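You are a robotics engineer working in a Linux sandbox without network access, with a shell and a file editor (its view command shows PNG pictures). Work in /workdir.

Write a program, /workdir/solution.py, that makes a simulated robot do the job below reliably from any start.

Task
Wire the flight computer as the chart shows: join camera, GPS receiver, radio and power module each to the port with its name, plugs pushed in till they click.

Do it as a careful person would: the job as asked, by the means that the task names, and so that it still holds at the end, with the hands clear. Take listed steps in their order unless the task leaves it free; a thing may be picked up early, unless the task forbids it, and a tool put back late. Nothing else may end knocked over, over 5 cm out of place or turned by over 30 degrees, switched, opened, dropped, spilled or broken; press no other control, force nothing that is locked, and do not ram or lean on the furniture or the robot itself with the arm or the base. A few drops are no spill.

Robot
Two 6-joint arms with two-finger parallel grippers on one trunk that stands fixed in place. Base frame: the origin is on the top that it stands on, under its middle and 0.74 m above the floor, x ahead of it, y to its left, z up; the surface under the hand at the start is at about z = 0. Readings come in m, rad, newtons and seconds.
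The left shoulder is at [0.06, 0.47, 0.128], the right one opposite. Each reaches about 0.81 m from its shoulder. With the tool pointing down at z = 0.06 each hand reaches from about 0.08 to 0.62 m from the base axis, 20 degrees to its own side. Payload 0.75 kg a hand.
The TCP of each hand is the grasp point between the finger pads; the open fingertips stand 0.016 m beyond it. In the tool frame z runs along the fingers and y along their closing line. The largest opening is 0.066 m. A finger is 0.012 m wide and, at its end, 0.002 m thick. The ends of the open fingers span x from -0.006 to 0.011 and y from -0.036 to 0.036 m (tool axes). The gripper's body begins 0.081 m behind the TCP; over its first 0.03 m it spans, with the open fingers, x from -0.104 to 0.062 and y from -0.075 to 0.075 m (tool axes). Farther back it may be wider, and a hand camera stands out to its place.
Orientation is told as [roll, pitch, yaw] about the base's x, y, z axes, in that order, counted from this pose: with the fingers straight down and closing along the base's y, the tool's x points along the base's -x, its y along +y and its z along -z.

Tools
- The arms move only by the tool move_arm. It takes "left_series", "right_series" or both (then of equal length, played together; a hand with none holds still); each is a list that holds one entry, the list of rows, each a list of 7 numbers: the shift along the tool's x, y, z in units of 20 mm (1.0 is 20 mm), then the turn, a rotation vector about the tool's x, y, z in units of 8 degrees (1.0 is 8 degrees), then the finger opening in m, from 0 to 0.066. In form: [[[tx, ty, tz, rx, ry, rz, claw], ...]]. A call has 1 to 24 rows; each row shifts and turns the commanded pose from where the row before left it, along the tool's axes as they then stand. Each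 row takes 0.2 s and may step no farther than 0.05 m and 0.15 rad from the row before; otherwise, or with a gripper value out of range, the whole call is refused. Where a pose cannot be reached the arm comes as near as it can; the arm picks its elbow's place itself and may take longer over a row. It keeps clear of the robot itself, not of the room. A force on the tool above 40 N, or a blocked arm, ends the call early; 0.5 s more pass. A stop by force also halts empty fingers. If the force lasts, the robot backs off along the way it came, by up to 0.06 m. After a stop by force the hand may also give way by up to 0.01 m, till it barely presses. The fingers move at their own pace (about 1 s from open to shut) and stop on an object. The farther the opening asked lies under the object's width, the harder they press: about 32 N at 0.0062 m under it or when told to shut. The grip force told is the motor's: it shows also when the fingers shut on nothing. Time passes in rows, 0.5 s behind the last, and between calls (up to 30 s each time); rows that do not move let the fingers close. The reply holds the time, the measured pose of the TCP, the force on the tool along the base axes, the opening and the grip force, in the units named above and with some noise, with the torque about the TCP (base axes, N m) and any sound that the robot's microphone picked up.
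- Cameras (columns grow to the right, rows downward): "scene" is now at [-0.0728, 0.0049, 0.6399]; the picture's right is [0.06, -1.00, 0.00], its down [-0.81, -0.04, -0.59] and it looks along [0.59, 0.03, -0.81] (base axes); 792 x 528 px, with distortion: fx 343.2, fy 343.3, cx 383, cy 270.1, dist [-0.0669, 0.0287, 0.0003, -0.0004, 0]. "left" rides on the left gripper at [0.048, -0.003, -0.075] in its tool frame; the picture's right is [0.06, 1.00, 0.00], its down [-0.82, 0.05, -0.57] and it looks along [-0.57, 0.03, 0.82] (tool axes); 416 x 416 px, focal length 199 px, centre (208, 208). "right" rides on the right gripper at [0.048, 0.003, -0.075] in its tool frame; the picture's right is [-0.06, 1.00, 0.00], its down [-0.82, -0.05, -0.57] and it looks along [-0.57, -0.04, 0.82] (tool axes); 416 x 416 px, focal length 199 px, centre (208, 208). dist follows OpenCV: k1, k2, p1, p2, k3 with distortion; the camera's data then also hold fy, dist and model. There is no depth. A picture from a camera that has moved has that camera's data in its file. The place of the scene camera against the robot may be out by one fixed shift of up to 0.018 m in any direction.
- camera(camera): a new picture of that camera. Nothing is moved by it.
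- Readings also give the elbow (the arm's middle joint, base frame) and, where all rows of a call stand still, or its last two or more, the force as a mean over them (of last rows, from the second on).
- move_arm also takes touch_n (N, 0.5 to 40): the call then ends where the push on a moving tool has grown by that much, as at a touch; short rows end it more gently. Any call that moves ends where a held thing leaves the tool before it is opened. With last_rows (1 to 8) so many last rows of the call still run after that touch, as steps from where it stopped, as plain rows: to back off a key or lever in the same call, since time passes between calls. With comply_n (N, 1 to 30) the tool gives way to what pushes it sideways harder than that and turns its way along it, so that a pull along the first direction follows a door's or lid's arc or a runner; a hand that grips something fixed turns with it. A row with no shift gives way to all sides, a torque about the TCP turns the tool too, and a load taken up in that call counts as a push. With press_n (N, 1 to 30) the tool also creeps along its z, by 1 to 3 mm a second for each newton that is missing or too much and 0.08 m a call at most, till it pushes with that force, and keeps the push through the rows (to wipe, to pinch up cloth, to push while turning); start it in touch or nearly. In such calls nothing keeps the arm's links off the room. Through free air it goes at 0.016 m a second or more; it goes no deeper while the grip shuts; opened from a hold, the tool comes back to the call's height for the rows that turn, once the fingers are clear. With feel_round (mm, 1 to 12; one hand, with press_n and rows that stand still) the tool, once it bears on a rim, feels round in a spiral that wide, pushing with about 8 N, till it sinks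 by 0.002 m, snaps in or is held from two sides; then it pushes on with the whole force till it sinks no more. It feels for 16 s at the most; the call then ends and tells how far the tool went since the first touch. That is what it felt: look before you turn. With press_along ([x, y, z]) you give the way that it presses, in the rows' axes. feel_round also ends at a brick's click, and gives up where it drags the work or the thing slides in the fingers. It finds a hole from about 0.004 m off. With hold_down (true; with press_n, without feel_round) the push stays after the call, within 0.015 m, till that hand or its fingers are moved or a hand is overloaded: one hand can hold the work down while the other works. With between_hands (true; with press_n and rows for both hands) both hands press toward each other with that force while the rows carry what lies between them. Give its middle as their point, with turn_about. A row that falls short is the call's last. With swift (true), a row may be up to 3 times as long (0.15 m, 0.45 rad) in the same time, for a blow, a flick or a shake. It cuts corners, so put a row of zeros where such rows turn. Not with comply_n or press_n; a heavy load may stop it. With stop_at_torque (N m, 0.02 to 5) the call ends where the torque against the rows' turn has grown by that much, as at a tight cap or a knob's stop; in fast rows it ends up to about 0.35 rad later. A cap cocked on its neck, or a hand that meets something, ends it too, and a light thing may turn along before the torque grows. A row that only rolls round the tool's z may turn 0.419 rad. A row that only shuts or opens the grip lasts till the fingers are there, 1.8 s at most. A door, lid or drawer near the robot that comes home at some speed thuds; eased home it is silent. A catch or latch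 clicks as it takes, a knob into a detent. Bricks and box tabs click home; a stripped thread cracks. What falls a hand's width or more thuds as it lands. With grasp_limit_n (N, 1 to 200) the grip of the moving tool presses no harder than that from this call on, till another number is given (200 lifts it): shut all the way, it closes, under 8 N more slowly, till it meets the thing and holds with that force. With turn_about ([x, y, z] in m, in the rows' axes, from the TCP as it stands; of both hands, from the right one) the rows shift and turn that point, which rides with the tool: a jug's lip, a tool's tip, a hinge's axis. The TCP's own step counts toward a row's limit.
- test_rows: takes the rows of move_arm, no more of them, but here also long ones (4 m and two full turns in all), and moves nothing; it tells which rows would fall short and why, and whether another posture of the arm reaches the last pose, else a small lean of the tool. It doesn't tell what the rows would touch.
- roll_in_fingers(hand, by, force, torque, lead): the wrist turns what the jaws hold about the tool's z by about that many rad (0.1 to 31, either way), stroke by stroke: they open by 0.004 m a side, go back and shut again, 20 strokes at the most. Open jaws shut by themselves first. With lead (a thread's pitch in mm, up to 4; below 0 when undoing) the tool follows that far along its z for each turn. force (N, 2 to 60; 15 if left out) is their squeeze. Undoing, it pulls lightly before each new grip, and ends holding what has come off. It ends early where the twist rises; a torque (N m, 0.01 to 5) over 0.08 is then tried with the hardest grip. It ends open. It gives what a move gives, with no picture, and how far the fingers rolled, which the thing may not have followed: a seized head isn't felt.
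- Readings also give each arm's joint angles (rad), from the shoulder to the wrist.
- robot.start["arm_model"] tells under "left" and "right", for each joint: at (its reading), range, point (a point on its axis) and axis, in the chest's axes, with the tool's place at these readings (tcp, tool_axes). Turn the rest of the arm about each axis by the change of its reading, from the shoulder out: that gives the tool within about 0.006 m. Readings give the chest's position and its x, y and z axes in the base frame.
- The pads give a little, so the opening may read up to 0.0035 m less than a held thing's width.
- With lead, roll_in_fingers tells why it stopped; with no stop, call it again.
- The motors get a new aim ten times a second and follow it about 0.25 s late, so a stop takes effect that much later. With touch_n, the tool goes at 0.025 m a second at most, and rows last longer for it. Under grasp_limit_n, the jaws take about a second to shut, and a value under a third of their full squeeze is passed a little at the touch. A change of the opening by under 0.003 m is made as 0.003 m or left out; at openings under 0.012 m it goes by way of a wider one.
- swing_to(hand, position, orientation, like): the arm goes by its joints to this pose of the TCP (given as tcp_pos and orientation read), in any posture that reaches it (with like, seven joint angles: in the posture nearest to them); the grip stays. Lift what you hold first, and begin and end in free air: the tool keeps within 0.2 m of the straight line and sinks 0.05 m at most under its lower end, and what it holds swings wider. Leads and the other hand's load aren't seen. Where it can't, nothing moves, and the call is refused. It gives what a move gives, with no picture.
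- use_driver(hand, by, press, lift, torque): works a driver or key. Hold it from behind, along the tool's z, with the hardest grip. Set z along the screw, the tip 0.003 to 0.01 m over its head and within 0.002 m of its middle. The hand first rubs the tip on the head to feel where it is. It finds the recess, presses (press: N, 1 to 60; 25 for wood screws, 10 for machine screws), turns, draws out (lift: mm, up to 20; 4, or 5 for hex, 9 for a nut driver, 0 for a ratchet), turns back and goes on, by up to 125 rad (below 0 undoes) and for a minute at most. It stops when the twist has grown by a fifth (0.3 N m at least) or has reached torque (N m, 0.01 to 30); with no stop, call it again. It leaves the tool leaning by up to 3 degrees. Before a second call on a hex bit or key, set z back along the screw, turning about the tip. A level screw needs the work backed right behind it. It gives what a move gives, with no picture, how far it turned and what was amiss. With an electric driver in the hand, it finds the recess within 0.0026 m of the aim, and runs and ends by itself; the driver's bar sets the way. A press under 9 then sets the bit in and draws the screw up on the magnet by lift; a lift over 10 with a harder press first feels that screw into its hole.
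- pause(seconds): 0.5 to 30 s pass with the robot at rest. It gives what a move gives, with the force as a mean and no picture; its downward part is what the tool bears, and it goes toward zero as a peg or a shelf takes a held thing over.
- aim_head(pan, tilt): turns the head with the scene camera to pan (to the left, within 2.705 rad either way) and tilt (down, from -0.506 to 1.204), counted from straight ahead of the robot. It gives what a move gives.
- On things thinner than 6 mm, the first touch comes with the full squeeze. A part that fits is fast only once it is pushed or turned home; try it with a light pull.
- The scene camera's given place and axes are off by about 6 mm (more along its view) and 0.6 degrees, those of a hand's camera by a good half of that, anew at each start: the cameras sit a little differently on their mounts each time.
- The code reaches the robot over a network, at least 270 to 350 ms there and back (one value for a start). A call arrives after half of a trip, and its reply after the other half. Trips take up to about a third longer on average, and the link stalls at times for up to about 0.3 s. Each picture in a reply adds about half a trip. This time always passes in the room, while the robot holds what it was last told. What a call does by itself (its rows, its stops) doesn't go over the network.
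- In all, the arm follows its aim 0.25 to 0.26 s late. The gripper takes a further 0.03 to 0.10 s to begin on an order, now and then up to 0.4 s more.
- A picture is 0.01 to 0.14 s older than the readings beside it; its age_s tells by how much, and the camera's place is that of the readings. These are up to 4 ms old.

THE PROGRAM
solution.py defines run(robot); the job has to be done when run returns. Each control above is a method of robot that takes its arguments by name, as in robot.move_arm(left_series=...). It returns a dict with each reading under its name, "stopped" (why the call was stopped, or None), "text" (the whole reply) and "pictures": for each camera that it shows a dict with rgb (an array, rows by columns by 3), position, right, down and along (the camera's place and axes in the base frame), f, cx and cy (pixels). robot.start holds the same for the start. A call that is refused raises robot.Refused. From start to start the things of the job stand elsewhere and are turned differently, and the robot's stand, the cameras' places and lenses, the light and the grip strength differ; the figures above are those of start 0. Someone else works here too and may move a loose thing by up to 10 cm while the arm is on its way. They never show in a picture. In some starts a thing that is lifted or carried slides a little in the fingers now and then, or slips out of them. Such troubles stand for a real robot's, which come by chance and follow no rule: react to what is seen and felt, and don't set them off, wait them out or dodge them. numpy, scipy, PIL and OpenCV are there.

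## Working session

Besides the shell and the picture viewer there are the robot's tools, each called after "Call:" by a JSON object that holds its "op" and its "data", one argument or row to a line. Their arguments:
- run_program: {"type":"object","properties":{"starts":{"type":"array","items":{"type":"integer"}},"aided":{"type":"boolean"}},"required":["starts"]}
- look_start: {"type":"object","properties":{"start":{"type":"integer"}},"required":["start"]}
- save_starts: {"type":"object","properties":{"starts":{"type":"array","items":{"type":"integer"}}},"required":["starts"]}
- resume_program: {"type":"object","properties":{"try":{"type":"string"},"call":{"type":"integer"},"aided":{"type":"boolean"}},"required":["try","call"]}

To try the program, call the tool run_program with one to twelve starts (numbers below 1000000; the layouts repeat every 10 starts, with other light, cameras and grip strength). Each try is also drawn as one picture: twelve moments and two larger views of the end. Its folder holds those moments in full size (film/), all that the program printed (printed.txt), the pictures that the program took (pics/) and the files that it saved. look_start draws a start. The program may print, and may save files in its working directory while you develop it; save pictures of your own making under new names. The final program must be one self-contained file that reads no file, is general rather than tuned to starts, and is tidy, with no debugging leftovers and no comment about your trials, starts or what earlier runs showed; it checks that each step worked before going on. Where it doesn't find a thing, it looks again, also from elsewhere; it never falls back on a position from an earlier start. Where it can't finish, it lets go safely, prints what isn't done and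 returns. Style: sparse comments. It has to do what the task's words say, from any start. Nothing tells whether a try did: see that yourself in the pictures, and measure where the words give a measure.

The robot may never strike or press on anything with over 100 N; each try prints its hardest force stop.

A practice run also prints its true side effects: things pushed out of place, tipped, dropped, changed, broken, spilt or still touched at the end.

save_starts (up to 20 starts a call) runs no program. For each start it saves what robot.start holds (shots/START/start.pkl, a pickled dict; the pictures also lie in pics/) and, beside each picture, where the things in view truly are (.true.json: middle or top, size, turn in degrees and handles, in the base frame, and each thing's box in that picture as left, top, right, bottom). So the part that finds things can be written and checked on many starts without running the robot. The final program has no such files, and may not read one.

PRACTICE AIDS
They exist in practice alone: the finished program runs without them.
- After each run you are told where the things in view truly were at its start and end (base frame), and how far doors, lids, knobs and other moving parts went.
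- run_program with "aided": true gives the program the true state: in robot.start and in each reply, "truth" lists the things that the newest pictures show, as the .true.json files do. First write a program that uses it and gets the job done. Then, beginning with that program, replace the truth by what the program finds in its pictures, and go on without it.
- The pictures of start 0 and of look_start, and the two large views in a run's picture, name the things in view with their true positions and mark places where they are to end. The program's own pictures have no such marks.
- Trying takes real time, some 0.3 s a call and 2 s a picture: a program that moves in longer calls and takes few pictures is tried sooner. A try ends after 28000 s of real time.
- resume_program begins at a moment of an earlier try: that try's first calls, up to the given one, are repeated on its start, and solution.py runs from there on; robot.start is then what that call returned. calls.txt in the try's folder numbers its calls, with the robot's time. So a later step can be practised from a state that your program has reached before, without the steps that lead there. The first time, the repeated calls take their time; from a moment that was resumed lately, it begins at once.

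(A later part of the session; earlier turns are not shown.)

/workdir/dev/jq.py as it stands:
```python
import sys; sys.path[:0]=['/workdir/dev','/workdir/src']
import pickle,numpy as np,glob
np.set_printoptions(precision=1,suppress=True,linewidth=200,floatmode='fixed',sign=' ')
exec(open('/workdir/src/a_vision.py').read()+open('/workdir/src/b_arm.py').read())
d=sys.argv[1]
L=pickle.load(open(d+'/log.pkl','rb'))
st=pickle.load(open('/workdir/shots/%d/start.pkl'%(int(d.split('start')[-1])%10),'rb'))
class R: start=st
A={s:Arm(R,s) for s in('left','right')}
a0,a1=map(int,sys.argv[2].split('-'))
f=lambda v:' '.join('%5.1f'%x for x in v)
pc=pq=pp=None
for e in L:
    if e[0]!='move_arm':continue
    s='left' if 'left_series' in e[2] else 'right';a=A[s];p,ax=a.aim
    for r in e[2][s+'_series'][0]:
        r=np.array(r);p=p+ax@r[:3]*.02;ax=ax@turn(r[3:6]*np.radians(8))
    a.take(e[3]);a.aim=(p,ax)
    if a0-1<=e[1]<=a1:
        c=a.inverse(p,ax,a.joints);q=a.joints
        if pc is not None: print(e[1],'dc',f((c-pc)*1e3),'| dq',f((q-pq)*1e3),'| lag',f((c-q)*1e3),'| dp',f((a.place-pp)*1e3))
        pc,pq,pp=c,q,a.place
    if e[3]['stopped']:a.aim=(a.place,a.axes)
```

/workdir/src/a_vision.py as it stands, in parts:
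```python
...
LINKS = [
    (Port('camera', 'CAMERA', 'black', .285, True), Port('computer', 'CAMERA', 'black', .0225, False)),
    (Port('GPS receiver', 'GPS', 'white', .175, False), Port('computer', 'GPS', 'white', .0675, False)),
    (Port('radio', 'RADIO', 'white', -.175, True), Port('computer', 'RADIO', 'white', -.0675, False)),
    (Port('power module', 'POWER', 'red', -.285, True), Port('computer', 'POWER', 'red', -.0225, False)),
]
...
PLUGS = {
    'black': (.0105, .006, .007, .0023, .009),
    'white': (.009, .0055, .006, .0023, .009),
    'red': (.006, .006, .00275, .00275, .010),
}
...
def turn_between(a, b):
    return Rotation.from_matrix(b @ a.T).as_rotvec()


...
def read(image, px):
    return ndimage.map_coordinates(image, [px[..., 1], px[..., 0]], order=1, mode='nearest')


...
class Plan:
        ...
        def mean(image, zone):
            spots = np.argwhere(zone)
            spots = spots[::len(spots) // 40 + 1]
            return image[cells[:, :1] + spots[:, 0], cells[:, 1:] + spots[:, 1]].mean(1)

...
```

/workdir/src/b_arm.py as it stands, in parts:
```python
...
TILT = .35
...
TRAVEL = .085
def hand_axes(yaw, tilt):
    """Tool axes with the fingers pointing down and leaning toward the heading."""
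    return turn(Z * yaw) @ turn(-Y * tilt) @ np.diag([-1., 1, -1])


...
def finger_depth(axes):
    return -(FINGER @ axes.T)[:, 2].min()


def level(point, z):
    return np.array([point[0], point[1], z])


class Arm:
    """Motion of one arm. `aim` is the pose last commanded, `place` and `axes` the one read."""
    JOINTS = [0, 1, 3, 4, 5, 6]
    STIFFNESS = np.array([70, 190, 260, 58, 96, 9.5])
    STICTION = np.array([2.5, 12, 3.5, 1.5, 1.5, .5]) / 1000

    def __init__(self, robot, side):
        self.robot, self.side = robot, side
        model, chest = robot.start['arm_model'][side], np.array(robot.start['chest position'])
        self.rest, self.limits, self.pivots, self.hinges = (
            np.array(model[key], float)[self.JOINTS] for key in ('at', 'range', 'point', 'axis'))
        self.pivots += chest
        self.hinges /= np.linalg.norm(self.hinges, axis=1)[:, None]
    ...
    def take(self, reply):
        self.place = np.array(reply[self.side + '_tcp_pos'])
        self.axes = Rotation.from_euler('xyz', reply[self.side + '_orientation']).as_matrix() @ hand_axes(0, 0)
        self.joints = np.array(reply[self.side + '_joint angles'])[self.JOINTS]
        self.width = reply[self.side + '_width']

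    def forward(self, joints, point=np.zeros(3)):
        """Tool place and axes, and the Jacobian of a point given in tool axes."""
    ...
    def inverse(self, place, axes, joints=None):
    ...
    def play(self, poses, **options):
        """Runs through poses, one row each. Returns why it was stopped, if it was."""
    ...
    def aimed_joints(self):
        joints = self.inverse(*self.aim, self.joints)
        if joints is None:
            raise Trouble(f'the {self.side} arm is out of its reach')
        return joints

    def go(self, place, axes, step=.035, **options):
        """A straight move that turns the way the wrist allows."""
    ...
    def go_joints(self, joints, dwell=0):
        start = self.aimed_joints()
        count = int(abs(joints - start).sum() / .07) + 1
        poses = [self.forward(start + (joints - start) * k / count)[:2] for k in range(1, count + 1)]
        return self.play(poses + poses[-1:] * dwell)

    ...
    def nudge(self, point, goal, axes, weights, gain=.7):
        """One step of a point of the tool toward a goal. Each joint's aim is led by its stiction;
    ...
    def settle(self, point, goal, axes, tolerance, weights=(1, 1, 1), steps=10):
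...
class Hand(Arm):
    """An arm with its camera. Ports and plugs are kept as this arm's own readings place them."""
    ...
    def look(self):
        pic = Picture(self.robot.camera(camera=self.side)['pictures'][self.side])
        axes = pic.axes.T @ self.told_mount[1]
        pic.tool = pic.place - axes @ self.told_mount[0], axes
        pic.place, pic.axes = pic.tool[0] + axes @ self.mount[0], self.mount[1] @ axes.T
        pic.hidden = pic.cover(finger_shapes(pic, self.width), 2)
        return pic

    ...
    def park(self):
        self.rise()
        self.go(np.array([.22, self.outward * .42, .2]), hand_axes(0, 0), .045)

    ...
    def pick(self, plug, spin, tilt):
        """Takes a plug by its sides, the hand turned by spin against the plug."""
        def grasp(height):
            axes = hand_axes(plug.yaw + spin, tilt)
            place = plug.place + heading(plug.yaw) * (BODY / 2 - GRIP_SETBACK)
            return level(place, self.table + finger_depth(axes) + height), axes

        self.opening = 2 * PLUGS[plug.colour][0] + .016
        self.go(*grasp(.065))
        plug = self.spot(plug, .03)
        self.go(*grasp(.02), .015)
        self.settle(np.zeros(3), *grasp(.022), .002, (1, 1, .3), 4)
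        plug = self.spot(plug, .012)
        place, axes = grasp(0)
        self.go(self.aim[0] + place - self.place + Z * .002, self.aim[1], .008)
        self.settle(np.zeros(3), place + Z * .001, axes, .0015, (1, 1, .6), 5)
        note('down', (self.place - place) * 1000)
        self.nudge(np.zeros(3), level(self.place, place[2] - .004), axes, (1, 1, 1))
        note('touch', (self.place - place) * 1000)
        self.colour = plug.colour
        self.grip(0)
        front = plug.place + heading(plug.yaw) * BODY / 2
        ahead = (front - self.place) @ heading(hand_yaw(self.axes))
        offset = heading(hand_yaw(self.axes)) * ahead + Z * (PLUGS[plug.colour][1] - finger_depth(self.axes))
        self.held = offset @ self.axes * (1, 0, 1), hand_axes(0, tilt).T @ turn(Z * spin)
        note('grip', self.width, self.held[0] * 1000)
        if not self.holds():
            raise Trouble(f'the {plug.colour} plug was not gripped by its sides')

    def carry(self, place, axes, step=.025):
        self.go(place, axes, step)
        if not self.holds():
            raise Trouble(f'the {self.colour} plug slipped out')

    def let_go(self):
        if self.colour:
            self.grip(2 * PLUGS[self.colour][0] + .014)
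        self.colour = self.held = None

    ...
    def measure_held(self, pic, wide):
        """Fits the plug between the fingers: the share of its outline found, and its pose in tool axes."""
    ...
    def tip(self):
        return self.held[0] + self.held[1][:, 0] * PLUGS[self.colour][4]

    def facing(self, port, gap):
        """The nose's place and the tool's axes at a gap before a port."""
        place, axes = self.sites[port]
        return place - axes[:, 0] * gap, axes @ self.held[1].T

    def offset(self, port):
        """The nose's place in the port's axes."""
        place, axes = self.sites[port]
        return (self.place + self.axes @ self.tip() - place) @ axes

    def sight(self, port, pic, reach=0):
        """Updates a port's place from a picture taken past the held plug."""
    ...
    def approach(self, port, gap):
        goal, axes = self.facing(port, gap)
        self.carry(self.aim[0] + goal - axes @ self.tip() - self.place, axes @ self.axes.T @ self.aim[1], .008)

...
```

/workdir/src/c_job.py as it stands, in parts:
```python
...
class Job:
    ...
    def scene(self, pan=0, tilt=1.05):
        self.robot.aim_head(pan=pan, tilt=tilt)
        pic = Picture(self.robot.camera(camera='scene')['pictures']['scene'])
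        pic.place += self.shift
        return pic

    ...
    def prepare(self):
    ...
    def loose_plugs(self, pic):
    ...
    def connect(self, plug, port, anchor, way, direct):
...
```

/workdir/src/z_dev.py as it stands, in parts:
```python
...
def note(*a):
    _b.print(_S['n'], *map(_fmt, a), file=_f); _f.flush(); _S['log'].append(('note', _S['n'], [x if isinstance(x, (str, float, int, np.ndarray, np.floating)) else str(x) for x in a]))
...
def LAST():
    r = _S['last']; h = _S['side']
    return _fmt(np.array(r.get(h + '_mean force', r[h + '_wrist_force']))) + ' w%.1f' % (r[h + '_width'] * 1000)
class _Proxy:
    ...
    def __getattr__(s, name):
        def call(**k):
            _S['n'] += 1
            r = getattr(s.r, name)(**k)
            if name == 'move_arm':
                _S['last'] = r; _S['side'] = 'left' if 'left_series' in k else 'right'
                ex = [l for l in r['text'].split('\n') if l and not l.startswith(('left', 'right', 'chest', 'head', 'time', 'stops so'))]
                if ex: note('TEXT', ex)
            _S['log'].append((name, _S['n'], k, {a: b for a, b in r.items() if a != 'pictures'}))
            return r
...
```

```bash
cd /workdir && cat > build.sh <<'E'
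cd /workdir; cat src/a_vision.py src/b_arm.py src/c_job.py $1 src/z_dev.py > solution.py; python3 -m py_compile solution.py
E
sed -i "s/not l.startswith(('left', 'right', 'chest', 'head', 'time', 'stops so'))/not l.startswith(('left', 'right', 'chest', 'head', 'time', 'stops so far'))/" src/z_dev.py; grep -n "stops so" src/z_dev.py
cat > dev/e1.py <<'E'

def run(robot):
    h = Hand(robot, 'left')
    h.go(np.array([.33, .1, .12]), hand_axes(0, TILT))
    q = h.aimed_joints()
    for k in range(8):
        h.go_joints(q)
    for k in range(4):
        h.take(robot.pause(seconds=1)); note('pause', h.joints * 1000, h.place * 1000)
    for k in range(10):
        q = q + np.array([-1, 0, 0, 0, 0, 0]) * .001
        h.go_joints(q)
    for k in range(12):
        q = q + np.array([0, 0, 1, 0, 0, 0]) * .0015
        h.go_joints(q)
    for k in range(12):
        q = q + np.array([0, 0, -1, 0, 0, 0]) * .0015
        h.go_joints(q, 3)
    for k in range(12):
        q = q + np.array([0, 0, 0, 0, 1, 0]) * .002
        h.go_joints(q)
E
sh build.sh dev/e1.py
```

```text
25:                ex = [l for l in r['text'].split('\n') if l and not l.startswith(('left', 'right', 'chest', 'head', 'time', 'stops so far'))]
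```

Call:
{"op": "run_program", "data": {
  "starts": [0]
}}

```text
start 0: the program ran to its end; ended at 75 s after 59 calls; force stops 0; side effects: none; picture: runs/015_start0/film.png
truly, at the start (base frame, m): black lead middle [0.191, 0.035, 0.003]; black plug middle [0.315, 0.079, 0.006], turned -101.0 degrees; black plug middle [0.291, -0.049, 0.006], turned -101.0 degrees; white lead middle [0.156, 0.192, 0.003]; white plug middle [0.286, 0.189, 0.006], turned -121.0 degrees; white plug middle [0.218, 0.078, 0.006], turned -121.0 degrees; white lead middle [0.148, -0.039, 0.004]; white plug middle [0.267, 0.017, 0.006], turned -95.0 degrees; white plug middle [0.255, -0.113, 0.006], turned -95.0 degrees; red lead middle [0.132, -0.22, 0.003]; red plug middle [0.249, -0.161, 0.006], turned -93.0 degrees; red plug middle [0.243, -0.291, 0.006], turned -93.0 degrees; wiring chart middle [0.587, -0.077, 0.133], turned -88.0 degrees; parts bin middle [0.47, 0.36, 0.03], turned -90.0 degrees; parts bin middle [0.47, -0.46, 0.03], turned -90.0 degrees
truly, at the end (base frame, m): black lead middle [0.191, 0.035, 0.003]; black plug middle [0.315, 0.079, 0.006], turned -101.0 degrees; black plug middle [0.291, -0.049, 0.006], turned -101.0 degrees; white lead middle [0.156, 0.192, 0.003]; white plug middle [0.286, 0.189, 0.006], turned -121.0 degrees; white plug middle [0.218, 0.078, 0.006], turned -121.0 degrees; white lead middle [0.148, -0.039, 0.004]; white plug middle [0.267, 0.017, 0.006], turned -95.0 degrees; white plug middle [0.255, -0.113, 0.006], turned -95.0 degrees; red lead middle [0.132, -0.22, 0.003]; red plug middle [0.249, -0.161, 0.006], turned -93.0 degrees; red plug middle [0.243, -0.291, 0.006], turned -93.0 degrees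; parts bin middle [0.47, 0.36, 0.03], turned -90.0 degrees; wiring chart middle [0.587, -0.077, 0.133], turned -88.0 degrees; parts bin middle [0.47, -0.46, 0.03], turned -90.0 degrees; parts bin middle [0.47, 0.51, 0.03], turned -90.0 degrees
```

```bash
cd /workdir && cat runs/015_start0/trace.txt | cut -c1-150; python3 dev/jq.py runs/015_start0 2-70
```

```text
10 pause [1072.0 274.0 1627.0 -337.0 1105.0 1204.0] [328.2 100.8 115.1]
11 pause [1073.0 272.0 1628.0 -337.0 1105.0 1204.0] [328.1 100.8 115.3]
12 pause [1073.0 272.0 1628.0 -337.0 1105.0 1204.0] [328.0 100.8 115.5]
13 pause [1073.0 272.0 1628.0 -337.0 1105.0 1204.0] [328.0 100.8 115.7]
59 END 75.1 cpu 0.164
2 dc  -0.0  -0.0   0.0  -0.0  -0.0   0.0 | dq   0.0  -3.0   7.0  -4.0  -3.0   0.0 | lag  -0.1 -11.2  -2.2  -6.1  -3.0  -0.2 | dp   0.1   0.9  -0.4
3 dc   0.0   0.0   0.0   0.0   0.0   0.0 | dq   0.0   0.0   0.0   0.0   0.0   0.0 | lag  -0.1 -11.2  -2.2  -6.1  -3.0  -0.2 | dp   0.0   0.1   0.1
4 dc   0.0   0.0   0.0   0.0   0.0   0.0 | dq   0.0   0.0   0.0   0.0   0.0   0.0 | lag  -0.1 -11.2  -2.2  -6.1  -3.0  -0.2 | dp  -0.1   0.0   0.1
5 dc   0.0   0.0  -0.0   0.0   0.0  -0.0 | dq   0.0  -2.0   0.0   0.0  -2.0   0.0 | lag  -0.1  -9.2  -2.2  -6.1  -1.0  -0.2 | dp  -0.1   0.1   0.1
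6 dc  -0.0  -0.0   0.0  -0.0  -0.0   0.0 | dq   0.0   0.0   2.0   0.0   0.0   0.0 | lag  -0.1  -9.2  -4.2  -6.1  -1.0  -0.2 | dp   0.0   0.0   0.1
7 dc   0.0   0.0   0.0   0.0   0.0   0.0 | dq   0.0   0.0   0.0   0.0   0.0   0.0 | lag  -0.1  -9.2  -4.2  -6.1  -1.0  -0.2 | dp   0.0   0.1   0.3
8 dc   0.0   0.0  -0.0   0.0   0.0  -0.0 | dq   0.0  -2.0   0.0   0.0   0.0   0.0 | lag  -0.1  -7.2  -4.2  -6.1  -1.0  -0.2 | dp   0.0   0.1   0.1
9 dc   0.0   0.0   0.0   0.0   0.0   0.0 | dq   0.0   0.0   0.0   0.0   0.0   0.0 | lag  -0.1  -7.2  -4.2  -6.1  -1.0  -0.2 | dp   0.0   0.0   0.1
14 dc  -1.0   0.0  -0.0   0.0   0.0  -0.0 | dq   1.0  -3.0   1.0   0.0   0.0   0.0 | lag  -2.1  -4.2  -5.2  -6.1  -1.0  -0.2 | dp  -0.3  -0.3   0.9
15 dc  -1.0   0.0  -0.0  -0.0  -0.0   0.0 | dq   0.0   0.0   0.0   0.0  -2.0   0.0 | lag  -3.1  -4.2  -5.2  -6.1   1.0  -0.2 | dp   0.0   0.0   0.1
16 dc  -1.0  -0.0   0.0  -0.0  -0.0   0.0 | dq   0.0   0.0   0.0   0.0   0.0   0.0 | lag  -4.1  -4.2  -5.2  -6.1   1.0  -0.2 | dp   0.1   0.0   0.2
17 dc  -1.0   0.0  -0.0   0.0   0.0  -0.0 | dq  -3.0   0.0   0.0   0.0   0.0  -3.0 | lag  -2.1  -4.2  -5.2  -6.1   1.0   2.8 | dp   1.2   1.2   0.1
18 dc  -1.0  -0.0   0.0  -0.0  -0.0   0.0 | dq   0.0   0.0   0.0   0.0   0.0   0.0 | lag  -3.1  -4.2  -5.2  -6.1   1.0   2.8 | dp   0.0   0.0   0.1
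19 dc  -1.0  -0.0   0.0  -0.0  -0.0   0.0 | dq   0.0   0.0   0.0   0.0   0.0   0.0 | lag  -4.1  -4.2  -5.2  -6.1   1.0   2.8 | dp   0.0   0.0   0.2
20 dc  -1.0   0.0  -0.0   0.0   0.0  -0.0 | dq  -2.0  -2.0   0.0  -2.0   0.0   3.0 | lag  -3.1  -2.2  -5.2  -4.1   1.0  -0.2 | dp   0.8   0.1   0.4
21 dc  -1.0   0.0  -0.0   0.0   0.0  -0.0 | dq  -2.0   0.0   0.0   0.0   0.0   0.0 | lag  -2.1  -2.2  -5.2  -4.1   1.0  -0.2 | dp   0.6   0.6   0.0
22 dc  -1.0  -0.0   0.0  -0.0  -0.0   0.0 | dq   0.0   0.0   0.0   0.0   0.0   0.0 | lag  -3.1  -2.2  -5.2  -4.1   1.0  -0.2 | dp   0.2   0.2   0.1
23 dc  -1.0  -0.0   0.0  -0.0  -0.0   0.0 | dq   0.0   0.0   0.0   0.0   0.0   0.0 | lag  -4.1  -2.2  -5.2  -4.1   1.0  -0.2 | dp   0.0   0.0   0.1
24 dc  -0.0   0.0   1.5   0.0   0.0  -0.0 | dq   0.0   0.0   0.0   0.0   0.0   0.0 | lag  -4.1  -2.2  -3.7  -4.1   1.0  -0.2 | dp   0.0   0.1   0.0
25 dc   0.0   0.0   1.5   0.0   0.0  -0.0 | dq  -1.0   0.0   2.0  -3.0   0.0   0.0 | lag  -3.1  -2.2  -4.2  -1.1   1.0  -0.2 | dp   0.8   0.6   0.4
26 dc  -0.0   0.0   1.5   0.0   0.0  -0.0 | dq   0.0  -2.0   2.0  -2.0   0.0   0.0 | lag  -3.1  -0.2  -4.7   0.9   1.0  -0.2 | dp  -0.2   0.5  -0.5
27 dc   0.0  -0.0   1.5  -0.0  -0.0   0.0 | dq   0.0   0.0   3.0   0.0  -2.0   0.0 | lag  -3.1  -0.2  -6.2   0.9   3.0  -0.2 | dp  -0.5   0.4  -1.1
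28 dc  -0.0  -0.0   1.5  -0.0  -0.0   0.0 | dq   0.0   0.0   2.0   0.0  -1.0   2.0 | lag  -3.1  -0.2  -6.7   0.9   4.0  -2.2 | dp   0.0   0.1  -0.3
29 dc  -0.0   0.0   1.5   0.0   0.0  -0.0 | dq   0.0   0.0   0.0   0.0   0.0   0.0 | lag  -3.1  -0.2  -5.2   0.9   4.0  -2.2 | dp   0.0   0.1   0.0
30 dc   0.0  -0.0   1.5  -0.0  -0.0   0.0 | dq   0.0   0.0   2.0   0.0   0.0  -2.0 | lag  -3.1  -0.2  -5.7   0.9   4.0  -0.2 | dp  -0.1   0.1  -0.1
31 dc  -0.0   0.0   1.5   0.0   0.0  -0.0 | dq   0.0   0.0   0.0   0.0   0.0   0.0 | lag  -3.1  -0.2  -4.2   0.9   4.0  -0.2 | dp   0.0   0.7  -0.5
32 dc   0.0  -0.0   1.5  -0.0   0.0   0.0 | dq   0.0  -2.0   3.0   0.0   0.0   0.0 | lag  -3.1   1.8  -5.7   0.9   4.0  -0.2 | dp  -0.4   0.7  -0.8
33 dc  -0.0  -0.0   1.5  -0.0  -0.0   0.0 | dq   0.0   0.0   2.0   0.0  -2.0   0.0 | lag  -3.1   1.8  -6.2   0.9   6.0  -0.2 | dp   0.1   0.4  -0.2
34 dc   0.0  -0.0   1.5  -0.0  -0.0   0.0 | dq   0.0   0.0   5.0   0.0   0.0   0.0 | lag  -3.1   1.8  -9.7   0.9   6.0  -0.2 | dp  -0.9   1.1  -1.6
35 dc  -0.0   0.0   1.5   0.0   0.0  -0.0 | dq   0.0   0.0   0.0   2.0   0.0  -3.0 | lag  -3.1   1.8  -8.2  -1.1   6.0   2.8 | dp  -0.2  -0.1   0.0
36 dc   0.0  -0.0  -1.5  -0.0  -0.0   0.0 | dq   0.0   0.0   0.0   0.0   2.0   0.0 | lag  -3.1   1.8  -9.7  -1.1   4.0   2.8 | dp  -0.2   0.5   0.1
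37 dc   0.0  -0.0  -1.5  -0.0  -0.0   0.0 | dq   0.0   0.0   0.0   0.0   0.0   2.0 | lag  -3.1   1.8 -11.2  -1.1   4.0   0.8 | dp   0.3  -0.2   0.3
38 dc   0.0  -0.0  -1.5  -0.0  -0.0   0.0 | dq   0.0  -1.0   0.0   0.0  -2.0   0.0 | lag  -3.1   2.8 -12.7  -1.1   6.0   0.8 | dp   0.1   0.0   0.1
39 dc   0.0  -0.0  -1.5  -0.0  -0.0   0.0 | dq   0.0   0.0  -1.0  -2.0   0.0   0.0 | lag  -3.1   2.8 -13.2   0.9   6.0   0.8 | dp   0.0   0.0   0.5
40 dc   0.0  -0.0  -1.5  -0.0  -0.0   0.0 | dq   0.0   0.0   0.0   0.0   2.0   0.0 | lag  -3.1   2.8 -14.7   0.9   4.0   0.8 | dp   0.1  -0.1   0.3
41 dc   0.0  -0.0  -1.5  -0.0  -0.0   0.0 | dq   0.0   0.0   0.0   0.0   0.0   0.0 | lag  -3.1   2.8 -16.2   0.9   4.0   0.8 | dp   0.2  -0.2   0.5
42 dc  -0.0   0.0  -1.5   0.0   0.0  -0.0 | dq   0.0   0.0  -2.0   0.0   0.0   0.0 | lag  -3.1   2.8 -15.7   0.9   4.0   0.8 | dp   0.2  -0.2   0.4
43 dc  -0.0   0.0  -1.5   0.0   0.0  -0.0 | dq   0.0   0.0  -4.0   0.0   0.0   0.0 | lag  -3.1   2.8 -13.2   0.9   4.0   0.8 | dp   0.4  -0.7   0.6
44 dc   0.0  -0.0  -1.5  -0.0  -0.0   0.0 | dq   0.0   0.0   0.0   0.0   1.0   0.0 | lag  -3.1   2.8 -14.7   0.9   3.0   0.8 | dp   0.2  -0.2   0.4
45 dc  -0.0   0.0  -1.5   0.0   0.0  -0.0 | dq  -2.0   0.0  -3.0   0.0   0.0   0.0 | lag  -1.1   2.8 -13.2   0.9   3.0   0.8 | dp   0.2  -0.7   1.0
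46 dc   0.0  -0.0  -1.5  -0.0  -0.0   0.0 | dq   0.0   0.0   0.0   0.0   0.0   0.0 | lag  -1.1   2.8 -14.7   0.9   3.0   0.8 | dp   0.2   0.0   0.4
47 dc  -0.0   0.0  -1.5   0.0   0.0  -0.0 | dq   0.0  -2.0  -2.0   0.0   0.0   0.0 | lag  -1.1   4.8 -14.2   0.9   3.0   0.8 | dp   0.6  -0.3   0.7
48 dc  -0.0  -0.0  -0.0   0.0   2.0  -0.0 | dq   0.0   0.0   0.0   0.0   0.0   0.0 | lag  -1.1   4.8 -14.2   0.9   5.0   0.8 | dp   0.0  -0.2   0.2
49 dc  -0.0   0.0  -0.0   0.0   2.0  -0.0 | dq   0.0   0.0  -2.0   0.0   0.0   0.0 | lag  -1.1   4.8 -12.2   0.9   7.0   0.8 | dp   0.1   0.0   0.1
50 dc   0.0   0.0  -0.0   0.0   2.0  -0.0 | dq   0.0   0.0  -1.0   0.0   9.0   0.0 | lag  -1.1   4.8 -11.2   0.9  -0.0   0.8 | dp  -0.4   0.9   0.7
51 dc  -0.0   0.0  -0.0   0.0   2.0  -0.0 | dq   0.0   0.0  -2.0   0.0   0.0   0.0 | lag  -1.1   4.8  -9.2   0.9   2.0   0.8 | dp   0.0   0.0   0.2
52 dc  -0.0   0.0  -0.0   0.0   2.0  -0.0 | dq   0.0   0.0   0.0   0.0   2.0   0.0 | lag  -1.1   4.8  -9.2   0.9   2.0   0.8 | dp   0.1  -0.1   0.2
53 dc  -0.0  -0.0   0.0  -0.0   2.0   0.0 | dq   0.0   0.0   0.0   0.0   0.0   0.0 | lag  -1.1   4.8  -9.2   0.9   4.0   0.8 | dp   0.0   0.0   0.0
54 dc  -0.0   0.0  -0.0  -0.0   2.0   0.0 | dq   0.0   0.0   0.0   0.0   0.0   0.0 | lag  -1.1   4.8  -9.2   0.9   6.0   0.8 | dp   0.0   0.0   0.1
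55 dc  -0.0   0.0  -0.0  -0.0   2.0  -0.0 | dq   0.0   0.0   0.0   0.0   0.0   0.0 | lag  -1.1   4.8  -9.2   0.9   8.0   0.8 | dp   0.0   0.1   0.0
56 dc   0.0  -0.0  -0.0  -0.0   2.0   0.0 | dq   0.0   0.0   0.0   0.0   3.0   1.0 | lag  -1.1   4.8  -9.2   0.9   7.0  -0.2 | dp  -0.2   0.7   0.1
57 dc  -0.0  -0.0   0.0   0.0   2.0  -0.0 | dq   0.0   0.0   0.0   2.0   2.0  -3.0 | lag  -1.1   4.8  -9.2  -1.1   7.0   2.8 | dp  -0.3   0.2  -0.1
58 dc  -0.0   0.0   0.0  -0.0   2.0  -0.0 | dq   0.0   0.0   0.0   0.0   0.0   0.0 | lag  -1.1   4.8  -9.2  -1.1   9.0   2.8 | dp   0.0   0.0   0.1
59 dc   0.0   0.0  -0.0  -0.0   2.0   0.0 | dq   0.0   0.0   0.0   0.0  10.0   2.0 | lag  -1.1   4.8  -9.2  -1.1   1.0   0.8 | dp  -0.6   1.8  -0.3
```

```bash
cd /workdir && cat > dev/e2.py <<'E'

def run(robot):
    rng = np.random.default_rng(0)
    for side, y in ('left', .1), ('right', -.3):
        h = Hand(robot, side)
        p0 = np.array([.30, y, .13])
        h.go(p0, hand_axes(0, TILT))
        A = np.array([6, 22, 10, 8, 10, 12]) / 1000
        for name, amps in (('none', [0] * 6), ('a10', [(-1) ** k * (1 - k / 10) for k in range(11)]),
                           ('a20', [(-1) ** k * (1 - k / 20) for k in range(21)]),
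                           ('b20', [(-1) ** (k // 2) * (1 - (k // 2) / 10) for k in range(21)]),
                           ('c20', [1.8 * (-1) ** k * (1 - k / 20) for k in range(21)])):
            res = []
            for k in range(13):
                p = p0 + rng.uniform(-.002, .002, 3)
                q = h.inverse(p, hand_axes(0, TILT), h.joints)
                h.play([h.forward(q + a * A)[:2] for a in amps])
                res.append(np.r_[h.place - p, h.joints - q] * 1000)
            res = np.array(res)[1:]
            note(side, name, 'mean', res.mean(0), 'std', res.std(0), 'dstd', np.diff(res, axis=0).std(0))
        h.park()
E
sh build.sh dev/e2.py
```

```text
(no output)
```

Call:
{"op": "run_program", "data": {
  "starts": [0]
}}

```text
start 0: the program crashed; ended at 202 s after 54 calls; force stops 0; side effects: none; picture: runs/016_start0/film.png
truly, at the start (base frame, m): black lead middle [0.191, 0.035, 0.003]; black plug middle [0.315, 0.079, 0.006], turned -101.0 degrees; black plug middle [0.291, -0.049, 0.006], turned -101.0 degrees; white lead middle [0.156, 0.192, 0.003]; white plug middle [0.286, 0.189, 0.006], turned -121.0 degrees; white plug middle [0.218, 0.078, 0.006], turned -121.0 degrees; white lead middle [0.148, -0.039, 0.004]; white plug middle [0.267, 0.017, 0.006], turned -95.0 degrees; white plug middle [0.255, -0.113, 0.006], turned -95.0 degrees; red lead middle [0.132, -0.22, 0.003]; red plug middle [0.249, -0.161, 0.006], turned -93.0 degrees; red plug middle [0.243, -0.291, 0.006], turned -93.0 degrees; wiring chart middle [0.587, -0.077, 0.133], turned -88.0 degrees; parts bin middle [0.47, 0.36, 0.03], turned -90.0 degrees; parts bin middle [0.47, -0.46, 0.03], turned -90.0 degrees
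truly, at the end (base frame, m): black lead middle [0.191, 0.035, 0.003]; black plug middle [0.315, 0.079, 0.006], turned -101.0 degrees; black plug middle [0.291, -0.049, 0.006], turned -101.0 degrees; white lead middle [0.156, 0.192, 0.003]; white plug middle [0.286, 0.189, 0.006], turned -121.0 degrees; white plug middle [0.218, 0.078, 0.006], turned -121.0 degrees; white lead middle [0.148, -0.039, 0.004]; white plug middle [0.267, 0.017, 0.006], turned -95.0 degrees; white plug middle [0.255, -0.113, 0.006], turned -95.0 degrees; red lead middle [0.132, -0.22, 0.003]; red plug middle [0.249, -0.161, 0.006], turned -93.0 degrees; red plug middle [0.243, -0.291, 0.006], turned -93.0 degrees; parts bin middle [0.47, 0.36, 0.03], turned -90.0 degrees; wiring chart middle [0.587, -0.077, 0.133], turned -88.0 degrees; parts bin middle [0.47, -0.46, 0.03], turned -90.0 degrees
Traceback (most recent call last):
  File "solution.py", line 1087, in run
    try: _run(_Proxy(robot))
         ~~~~^^^^^^^^^^^^^^^
  File "solution.py", line 1044, in run
    h.play([h.forward(q + a * A)[:2] for a in amps])
    ~~~~~~^^^^^^^^^^^^^^^^^^^^^^^^^^^^^^^^^^^^^^^^^^
  File "solution.py", line 537, in play
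    raise Trouble(f'a move was refused: {refusal}') from None
<run_path>.Trouble: a move was refused: row 2 steps farther than a row can; nothing moved
```

```bash
cd /workdir && cat runs/016_start0/trace.txt | cut -c1-250
```

```text
14 left none mean [-0.5 0.6 -2.6 0.1 3.8 2.8 0.3 0.9 -1.3] std [0.9 0.9 1.6 1.9 4.8 3.7 0.7 3.2 2.0] dstd [1.2 1.1 1.9 2.5 6.5 6.1 1.0 4.5 2.5]
27 left a10 mean [-1.1 1.2 -1.9 2.4 -0.8 8.2 -2.4 -2.5 2.5] std [0.4 0.4 0.7 1.3 2.1 1.7 0.8 2.3 2.3] dstd [0.4 0.7 0.7 1.2 3.0 2.0 1.1 4.0 3.5]
40 left a20 mean [-1.5 0.9 -1.6 3.4 -1.5 8.5 -3.3 -2.7 4.2] std [0.3 0.4 1.1 1.1 2.6 1.6 1.0 2.2 2.3] dstd [0.3 0.5 1.6 1.4 4.1 0.9 1.6 2.1 3.6]
53 left b20 mean [-1.9 0.6 -1.2 4.6 -1.9 7.1 -3.0 -0.9 5.3] std [0.4 0.5 0.7 1.0 2.0 1.5 1.5 1.6 2.9] dstd [0.6 0.8 1.1 1.0 3.2 1.4 2.5 2.1 4.8]
54 CRASH Traceback (most recent call last):
  File "solution.py", line 1087, in run
    try: _run(_Proxy(robot))
         ~~~~^^^^^^^^^^^^^^^
  File "solution.py", line 1044, in run
    h.play([h.forward(q + a * A)[:2] for a in amps])
    ~~~~~~^^^^^^^^^^^^^^^^^^^^^^^^^^^^^^^^^^^^^^^^^^
  File "solution.py", line 537, in play
    raise Trouble(f'a move was refused: {refusal}') from None
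<run_path>.Trouble: a move was refused: row 2 steps farther than a row can; nothing moved

54 END 202 cpu 0.347
```

```bash
cd /workdir && cat > dev/e2.py <<'E'

def run(robot):
    rng = np.random.default_rng(0)
    for side, y in ('left', .1), ('right', -.3):
        h = Hand(robot, side)
        p0 = np.array([.30, y, .13])
        h.go(p0, hand_axes(0, TILT))
        q0 = h.aimed_joints()
        J = h.forward(q0)[2]
        W = np.r_[1, 1, 1, .04, .04, .04]
        for name, sh, amps in (('one', 1, [2.5, 2.5, 1.7, 1, .4, 0, 0]), ('one-ns', 0, [2.5, 2.5, 1.7, 1, .4, 0, 0]), ('fast-ns', 0, [2.5, 2.5, 2.5, 0, 0, 0]),
                           ('dith-ns', 0, [(-1) ** k * (1 - k / 10) for k in range(11)]), ('dith1.5-ns', 0, [1.5 * (-1) ** k * (1 - k / 14) for k in range(15)])):
            A = np.array([6, 16 * sh, 10, 8, 10, 12]) / 1000
            Jw = J * W[:, None] * np.r_[1, sh, 1, 1, 1, 1]
            G = np.linalg.solve(Jw.T @ Jw + 1e-6 * np.eye(6), Jw.T)[:, :3]
            res = []
            for k in range(13):
                d = rng.uniform(-.0015, .0015, 3)
                q = q0 + G @ d
                h.play([h.forward(q + a * A)[:2] for a in amps])
                res.append(np.r_[h.place - h.forward(q)[0], h.joints - q] * 1000)
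            res = np.array(res)[1:]
            note(side, name, 'mean', res.mean(0)[:3], 'dstd', np.diff(res, axis=0).std(0))
        h.park()
E
sh build.sh dev/e2.py
```

```text
(no output)
```

Call:
{"op": "run_program", "data": {
  "starts": [1]
}}

```text
start 1: the program ran to its end; ended at 362 s after 134 calls; force stops 0; side effects: none; picture: runs/017_start1/film.png
truly, at the start (base frame, m): black lead middle [0.127, 0.145, 0.003]; black plug middle [0.234, 0.22, 0.006], turned -85.0 degrees; black plug middle [0.245, 0.09, 0.006], turned -82.0 degrees; white lead middle [0.041, 0.134, 0.004]; white plug middle [0.097, 0.251, 0.006], turned -53.0 degrees; white plug middle [0.168, 0.15, 0.006], turned -55.0 degrees; white lead middle [0.127, -0.032, 0.003]; white plug middle [0.24, 0.034, 0.006], turned -90.0 degrees; white plug middle [0.241, -0.096, 0.006], turned -90.0 degrees; red lead middle [0.05, -0.172, 0.003]; red plug middle [0.129, -0.067, 0.006], turned -67.0 degrees; red plug middle [0.179, -0.187, 0.006], turned -67.0 degrees; wiring chart middle [0.546, 0.014, 0.133], turned -89.0 degrees; parts bin middle [0.42, 0.46, 0.03], turned -90.0 degrees; parts bin middle [0.42, -0.36, 0.03], turned -90.0 degrees
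truly, at the end (base frame, m): black lead middle [0.127, 0.145, 0.003]; black plug middle [0.234, 0.22, 0.006], turned -85.0 degrees; black plug middle [0.245, 0.09, 0.006], turned -82.0 degrees; white lead middle [0.041, 0.134, 0.004]; white plug middle [0.097, 0.251, 0.006], turned -53.0 degrees; white plug middle [0.168, 0.15, 0.006], turned -55.0 degrees; white lead middle [0.127, -0.032, 0.003]; white plug middle [0.24, 0.034, 0.006], turned -90.0 degrees; white plug middle [0.241, -0.096, 0.006], turned -90.0 degrees; red lead middle [0.05, -0.172, 0.003]; red plug middle [0.129, -0.067, 0.006], turned -67.0 degrees; red plug middle [0.179, -0.187, 0.006], turned -67.0 degrees; parts bin middle [0.42, 0.46, 0.03], turned -90.0 degrees; parts bin middle [0.42, -0.36, 0.03], turned -90.0 degrees; parts bin middle [0.42, -0.51, 0.03], turned -90.0 degrees; parts bin middle [0.42, 0.61, 0.03], turned -90.0 degrees
```

```bash
cd /workdir && cat runs/017_start1/trace.txt | cut -c1-250
```

```text
14 left one mean [-2.0 1.3 -10.7] dstd [0.9 1.0 0.9 2.3 3.1 2.9 2.5 4.7 3.2]
27 left one-ns mean [-2.3 1.6 -6.7] dstd [1.1 0.7 1.2 2.5 0.8 4.1 2.4 5.0 5.6]
40 left fast-ns mean [-1.8 1.8 -4.9] dstd [1.0 0.9 1.3 1.4 0.6 4.3 4.8 5.2 3.6]
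53 left dith-ns mean [1.2 0.6 -3.6] dstd [0.7 0.7 0.9 1.2 0.3 3.1 2.5 2.2 4.2]
66 left dith1.5-ns mean [2.5 1.9 -5.4] dstd [1.0 1.0 1.1 1.5 0.0 4.3 2.9 3.3 3.9]
81 right one mean [-3.7 -1.5 -4.7] dstd [1.0 0.8 1.0 3.9 5.6 4.2 3.4 2.8 7.9]
94 right one-ns mean [-3.7 -1.2 -2.3] dstd [0.8 1.1 1.0 3.8 0.9 3.8 2.7 5.6 7.6]
107 right fast-ns mean [-3.9 -1.8 -3.4] dstd [0.9 1.2 1.1 2.9 2.6 4.9 3.7 5.0 4.6]
120 right dith-ns mean [-1.3 -0.0 -0.3] dstd [0.5 1.0 1.0 2.3 0.3 3.5 1.6 3.0 4.7]
133 right dith1.5-ns mean [-1.8 0.1 -1.3] dstd [0.9 0.8 0.6 3.4 0.4 1.7 3.4 3.9 6.3]
134 END 361 cpu 0.616
```

```bash
cd /workdir && python3 - <<'E'
s=open('src/b_arm.py').read()
s=s.replace("STICTION = np.array([2.5, 12, 3.5, 1.5, 1.5, .5]) / 1000","STICTION = np.array([2.5, 12, 3.5, 2, 2, 1]) / 1000")
old=s[s.index("        note('down', (self.place - place) * 1000)"):s.index("        self.colour = plug.colour\n")]
new='''        note('down', (self.place - place) * 1000)
        for _ in range(2):
            self.nudge(np.zeros(3), level(place, self.place[2] - .004), axes, (1, 1, 1))
        self.table += self.place[2] - place[2]
        note('touch', (self.place - place) * 1000, LAST())
        self.settle(np.zeros(3), *grasp(.0018), .001, (.5, .7, 1), 6)
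        height = self.place[2] - grasp(0)[0][2]
        note('lifted', (self.place - grasp(0)[0]) * 1000, LAST())
'''
s=s.replace(old,new)
s=s.replace("Z * (PLUGS[plug.colour][1] - finger_depth(self.axes))","Z * (PLUGS[plug.colour][1] - finger_depth(self.axes) - height)")
s=s.replace("        note('grip', self.width, self.held[0] * 1000)\n","        self.trim = np.zeros(3)\n        note('grip', self.width, self.held[0] * 1000)\n")
s=s.replace("return self.held[0] + self.held[1][:, 0] * PLUGS[self.colour][4]","return self.held[0] + self.held[1][:, 0] * PLUGS[self.colour][4] + self.trim")
open('src/b_arm.py','w').write(s)
E
cat > dev/e3.py <<'E'

def view(h, port, wide=False, reach=0):
    pic = h.look()
    share, held = h.measure_held(pic, wide)
    d = (held[0] + held[1][:, 0] * PLUGS[h.colour][4] + h.trim - h.tip()) @ h.held[1] * 1000
    note('held', share, d, np.degrees(turn_between(h.held[1], held[1]) @ h.held[1]))
    h.held = held
    h.sight(port, pic, reach)
    return pic

def bear(h, port, base, forces):
    J = h.forward(h.joints, h.tip())[2][:3]
    return h.play([h.forward(base + h.sites[port][1] @ f @ J / h.STIFFNESS)[:2] for f in forces])

def land(h, port, off):
    axes = h.sites[port][1]
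    for gap, tol in (.004, .001), (.002, .0006):
        goal, tool = h.facing(port, gap)
        h.settle(h.tip(), goal + axes @ off, tool, tol, (.5, 1, 1), 6)
    a = h.offset(port) * 1000
    goal, tool = h.facing(port, -.0005)
    h.nudge(h.tip(), goal + axes @ off, tool, (1, 1, 1), 1)
    base = h.aimed_joints()
    bear(h, port, base, [(2, 0, 0), (4, 0, 0), (4, 0, 0)])
    note('R land', off * 1000, 'from', a, 'read', h.offset(port) * 1000)
    return base

def insert(h, port):
    place, axes = h.sites[port]
    h.carry(level(h.aim[0] - axes[:, 0] * max((h.place - place) @ axes[:, 0] + .06, 0), TRAVEL), h.aim[1], .02)
    goal, tool = h.facing(port, .05)
    h.carry(level(goal - tool @ h.tip(), TRAVEL - .01), tool)
    h.carry(goal - tool @ h.tip() + Z * .003, tool, .012)
    view(h, port, True, .012)
    h.approach(port, .016)
    goal, tool = h.facing(port, .01)
    h.settle(h.tip(), goal - Z * .006, tool, .001, (.4, 1, 1))
    view(h, port)
    base = land(h, port, -Z * .006)
    view(h, port); note('R touch4', h.offset(port) * 1000, LAST())
    bear(h, port, base, [(7, 0, 0)] * 3)
    pic = view(h, port); note('R touch7', h.offset(port) * 1000, LAST())
    bear(h, port, base, [(4, 0, 0)] * 3)
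    pic = view(h, port); note('R touch4', h.offset(port) * 1000, LAST())
    ray = h.tip() - h.mount[0]
    h.trim = h.trim - ray * h.offset(port)[0] / (h.axes @ ray @ h.sites[port][1][:, 0])
    note('R trim', port[:3], h.side, h.trim * 1000)
    bear(h, port, base, [(0, 0, 0)])
    for off in (0, 0, 0), (0, 0, 1.2), (0, 0, -1.2), (0, 1.2, 0), (0, -1.2, 0), (0, 0, 2.2), (0, 0, -2.2), (0, 2.2, 0), (0, -2.2, 0), (0, 2, 2), (0, 0, 0):
        h.approach(port, .005)
        view(h, port)
        base = land(h, port, np.array(off) / 1000)
        view(h, port); note('R   4N', h.offset(port) * 1000, LAST())
        for amp in 3, 5, 7:
            if h.offset(port)[0] > .0013: break
            t = np.arange(16) * np.pi / 4
            bear(h, port, base, [(4, amp * np.cos(a) * min(1, (k + 1) / 3), amp * np.sin(a) * min(1, (k + 1) / 3)) for k, a in enumerate(t)] + [(4, 0, 0)] * 2)
            view(h, port); note('R   wig', amp, h.offset(port) * 1000, LAST())
        bear(h, port, base, [(8, 0, 0)] * 3)
        note('R   8N', h.offset(port) * 1000, LAST())
        if off != (0, 0, 0) or not getattr(h, 'again', 0):
            bear(h, port, base, [(0, 0, 0)])
        h.again = 1
    h.again = 0
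    d0 = 0
    J = h.forward(h.joints, h.tip())[2]; glide = np.linalg.solve(J, np.r_[h.sites[port][1][:, 0], 0, 0, 0])
    h.clicked = False
    for force in range(10, 33, 2):
        stopped = bear(h, port, base + glide * h.offset(port)[0], [(force, 0, 0)] * (1 if force > 18 else 2))
        note('R push', force, h.offset(port) * 1000, h.clicked, stopped and stopped[:50], LAST())
        if h.clicked or stopped: break
    if not stopped: bear(h, port, base + glide * h.offset(port)[0], [(2, 0, 0)])
    view(h, port); note('R home', h.offset(port) * 1000)
    h.let_go()
    h.go(level(h.aim[0] - axes[:, 0] * .02, TRAVEL + .01), h.aim[1], .015)
Hand.insert = insert

def run(robot):
    job = Job(robot); job.prepare()
    for colour, port, hand in ('red', LINKS[3][0], job.hands[1]), ('black', LINKS[0][0], job.hands[0]):
        loose = job.loose_plugs(job.scene())
        plug = max(loose[colour], key=lambda p: p.place[1] * hand.outward)
        job.connect(plug, port, None, (hand, 0, TILT), True)
        hand.park()
E
sh build.sh dev/e3.py
```

```text
(no output)
```

Call:
{"op": "run_program", "data": {
  "starts": [0]
}}

```text
start 0: the program ran to its end; ended at 699 s after 507 calls; force stops 0; side effects: none; picture: runs/018_start0/film.png
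truly, at the start (base frame, m): black lead middle [0.191, 0.035, 0.003]; black plug middle [0.315, 0.079, 0.006], turned -101.0 degrees; black plug middle [0.291, -0.049, 0.006], turned -101.0 degrees; white lead middle [0.156, 0.192, 0.003]; white plug middle [0.286, 0.189, 0.006], turned -121.0 degrees; white plug middle [0.218, 0.078, 0.006], turned -121.0 degrees; white lead middle [0.148, -0.039, 0.004]; white plug middle [0.267, 0.017, 0.006], turned -95.0 degrees; white plug middle [0.255, -0.113, 0.006], turned -95.0 degrees; red lead middle [0.132, -0.22, 0.003]; red plug middle [0.249, -0.161, 0.006], turned -93.0 degrees; red plug middle [0.243, -0.291, 0.006], turned -93.0 degrees; wiring chart middle [0.587, -0.077, 0.133], turned -88.0 degrees; parts bin middle [0.47, 0.36, 0.03], turned -90.0 degrees; parts bin middle [0.47, -0.46, 0.03], turned -90.0 degrees
truly, at the end (base frame, m): black lead middle [0.223, 0.114, 0.009]; black plug middle [0.342, 0.23, 0.031], turned -90.0 degrees; black plug middle [0.291, -0.044, 0.006], turned -128.0 degrees; white lead middle [0.155, 0.198, 0.003]; white plug middle [0.286, 0.189, 0.006], turned -121.0 degrees; white plug middle [0.216, 0.085, 0.006], turned -127.0 degrees; white lead middle [0.151, -0.029, 0.004]; white plug middle [0.269, 0.02, 0.006], turned -106.0 degrees; white plug middle [0.255, -0.113, 0.006], turned -95.0 degrees; red lead middle [0.195, -0.281, 0.009]; red plug middle [0.252, -0.162, 0.006], turned -66.0 degrees; red plug middle [0.343, -0.33, 0.031], turned -89.0 degrees; parts bin middle [0.47, -0.46, 0.03], turned -90.0 degrees; parts bin middle [0.47, 0.36, 0.03], turned -90.0 degrees; parts bin middle [0.47, 0.51, 0.03], turned -90.0 degrees; parts bin middle [0.47, -0.61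, 0.03], turned -90.0 degrees
```

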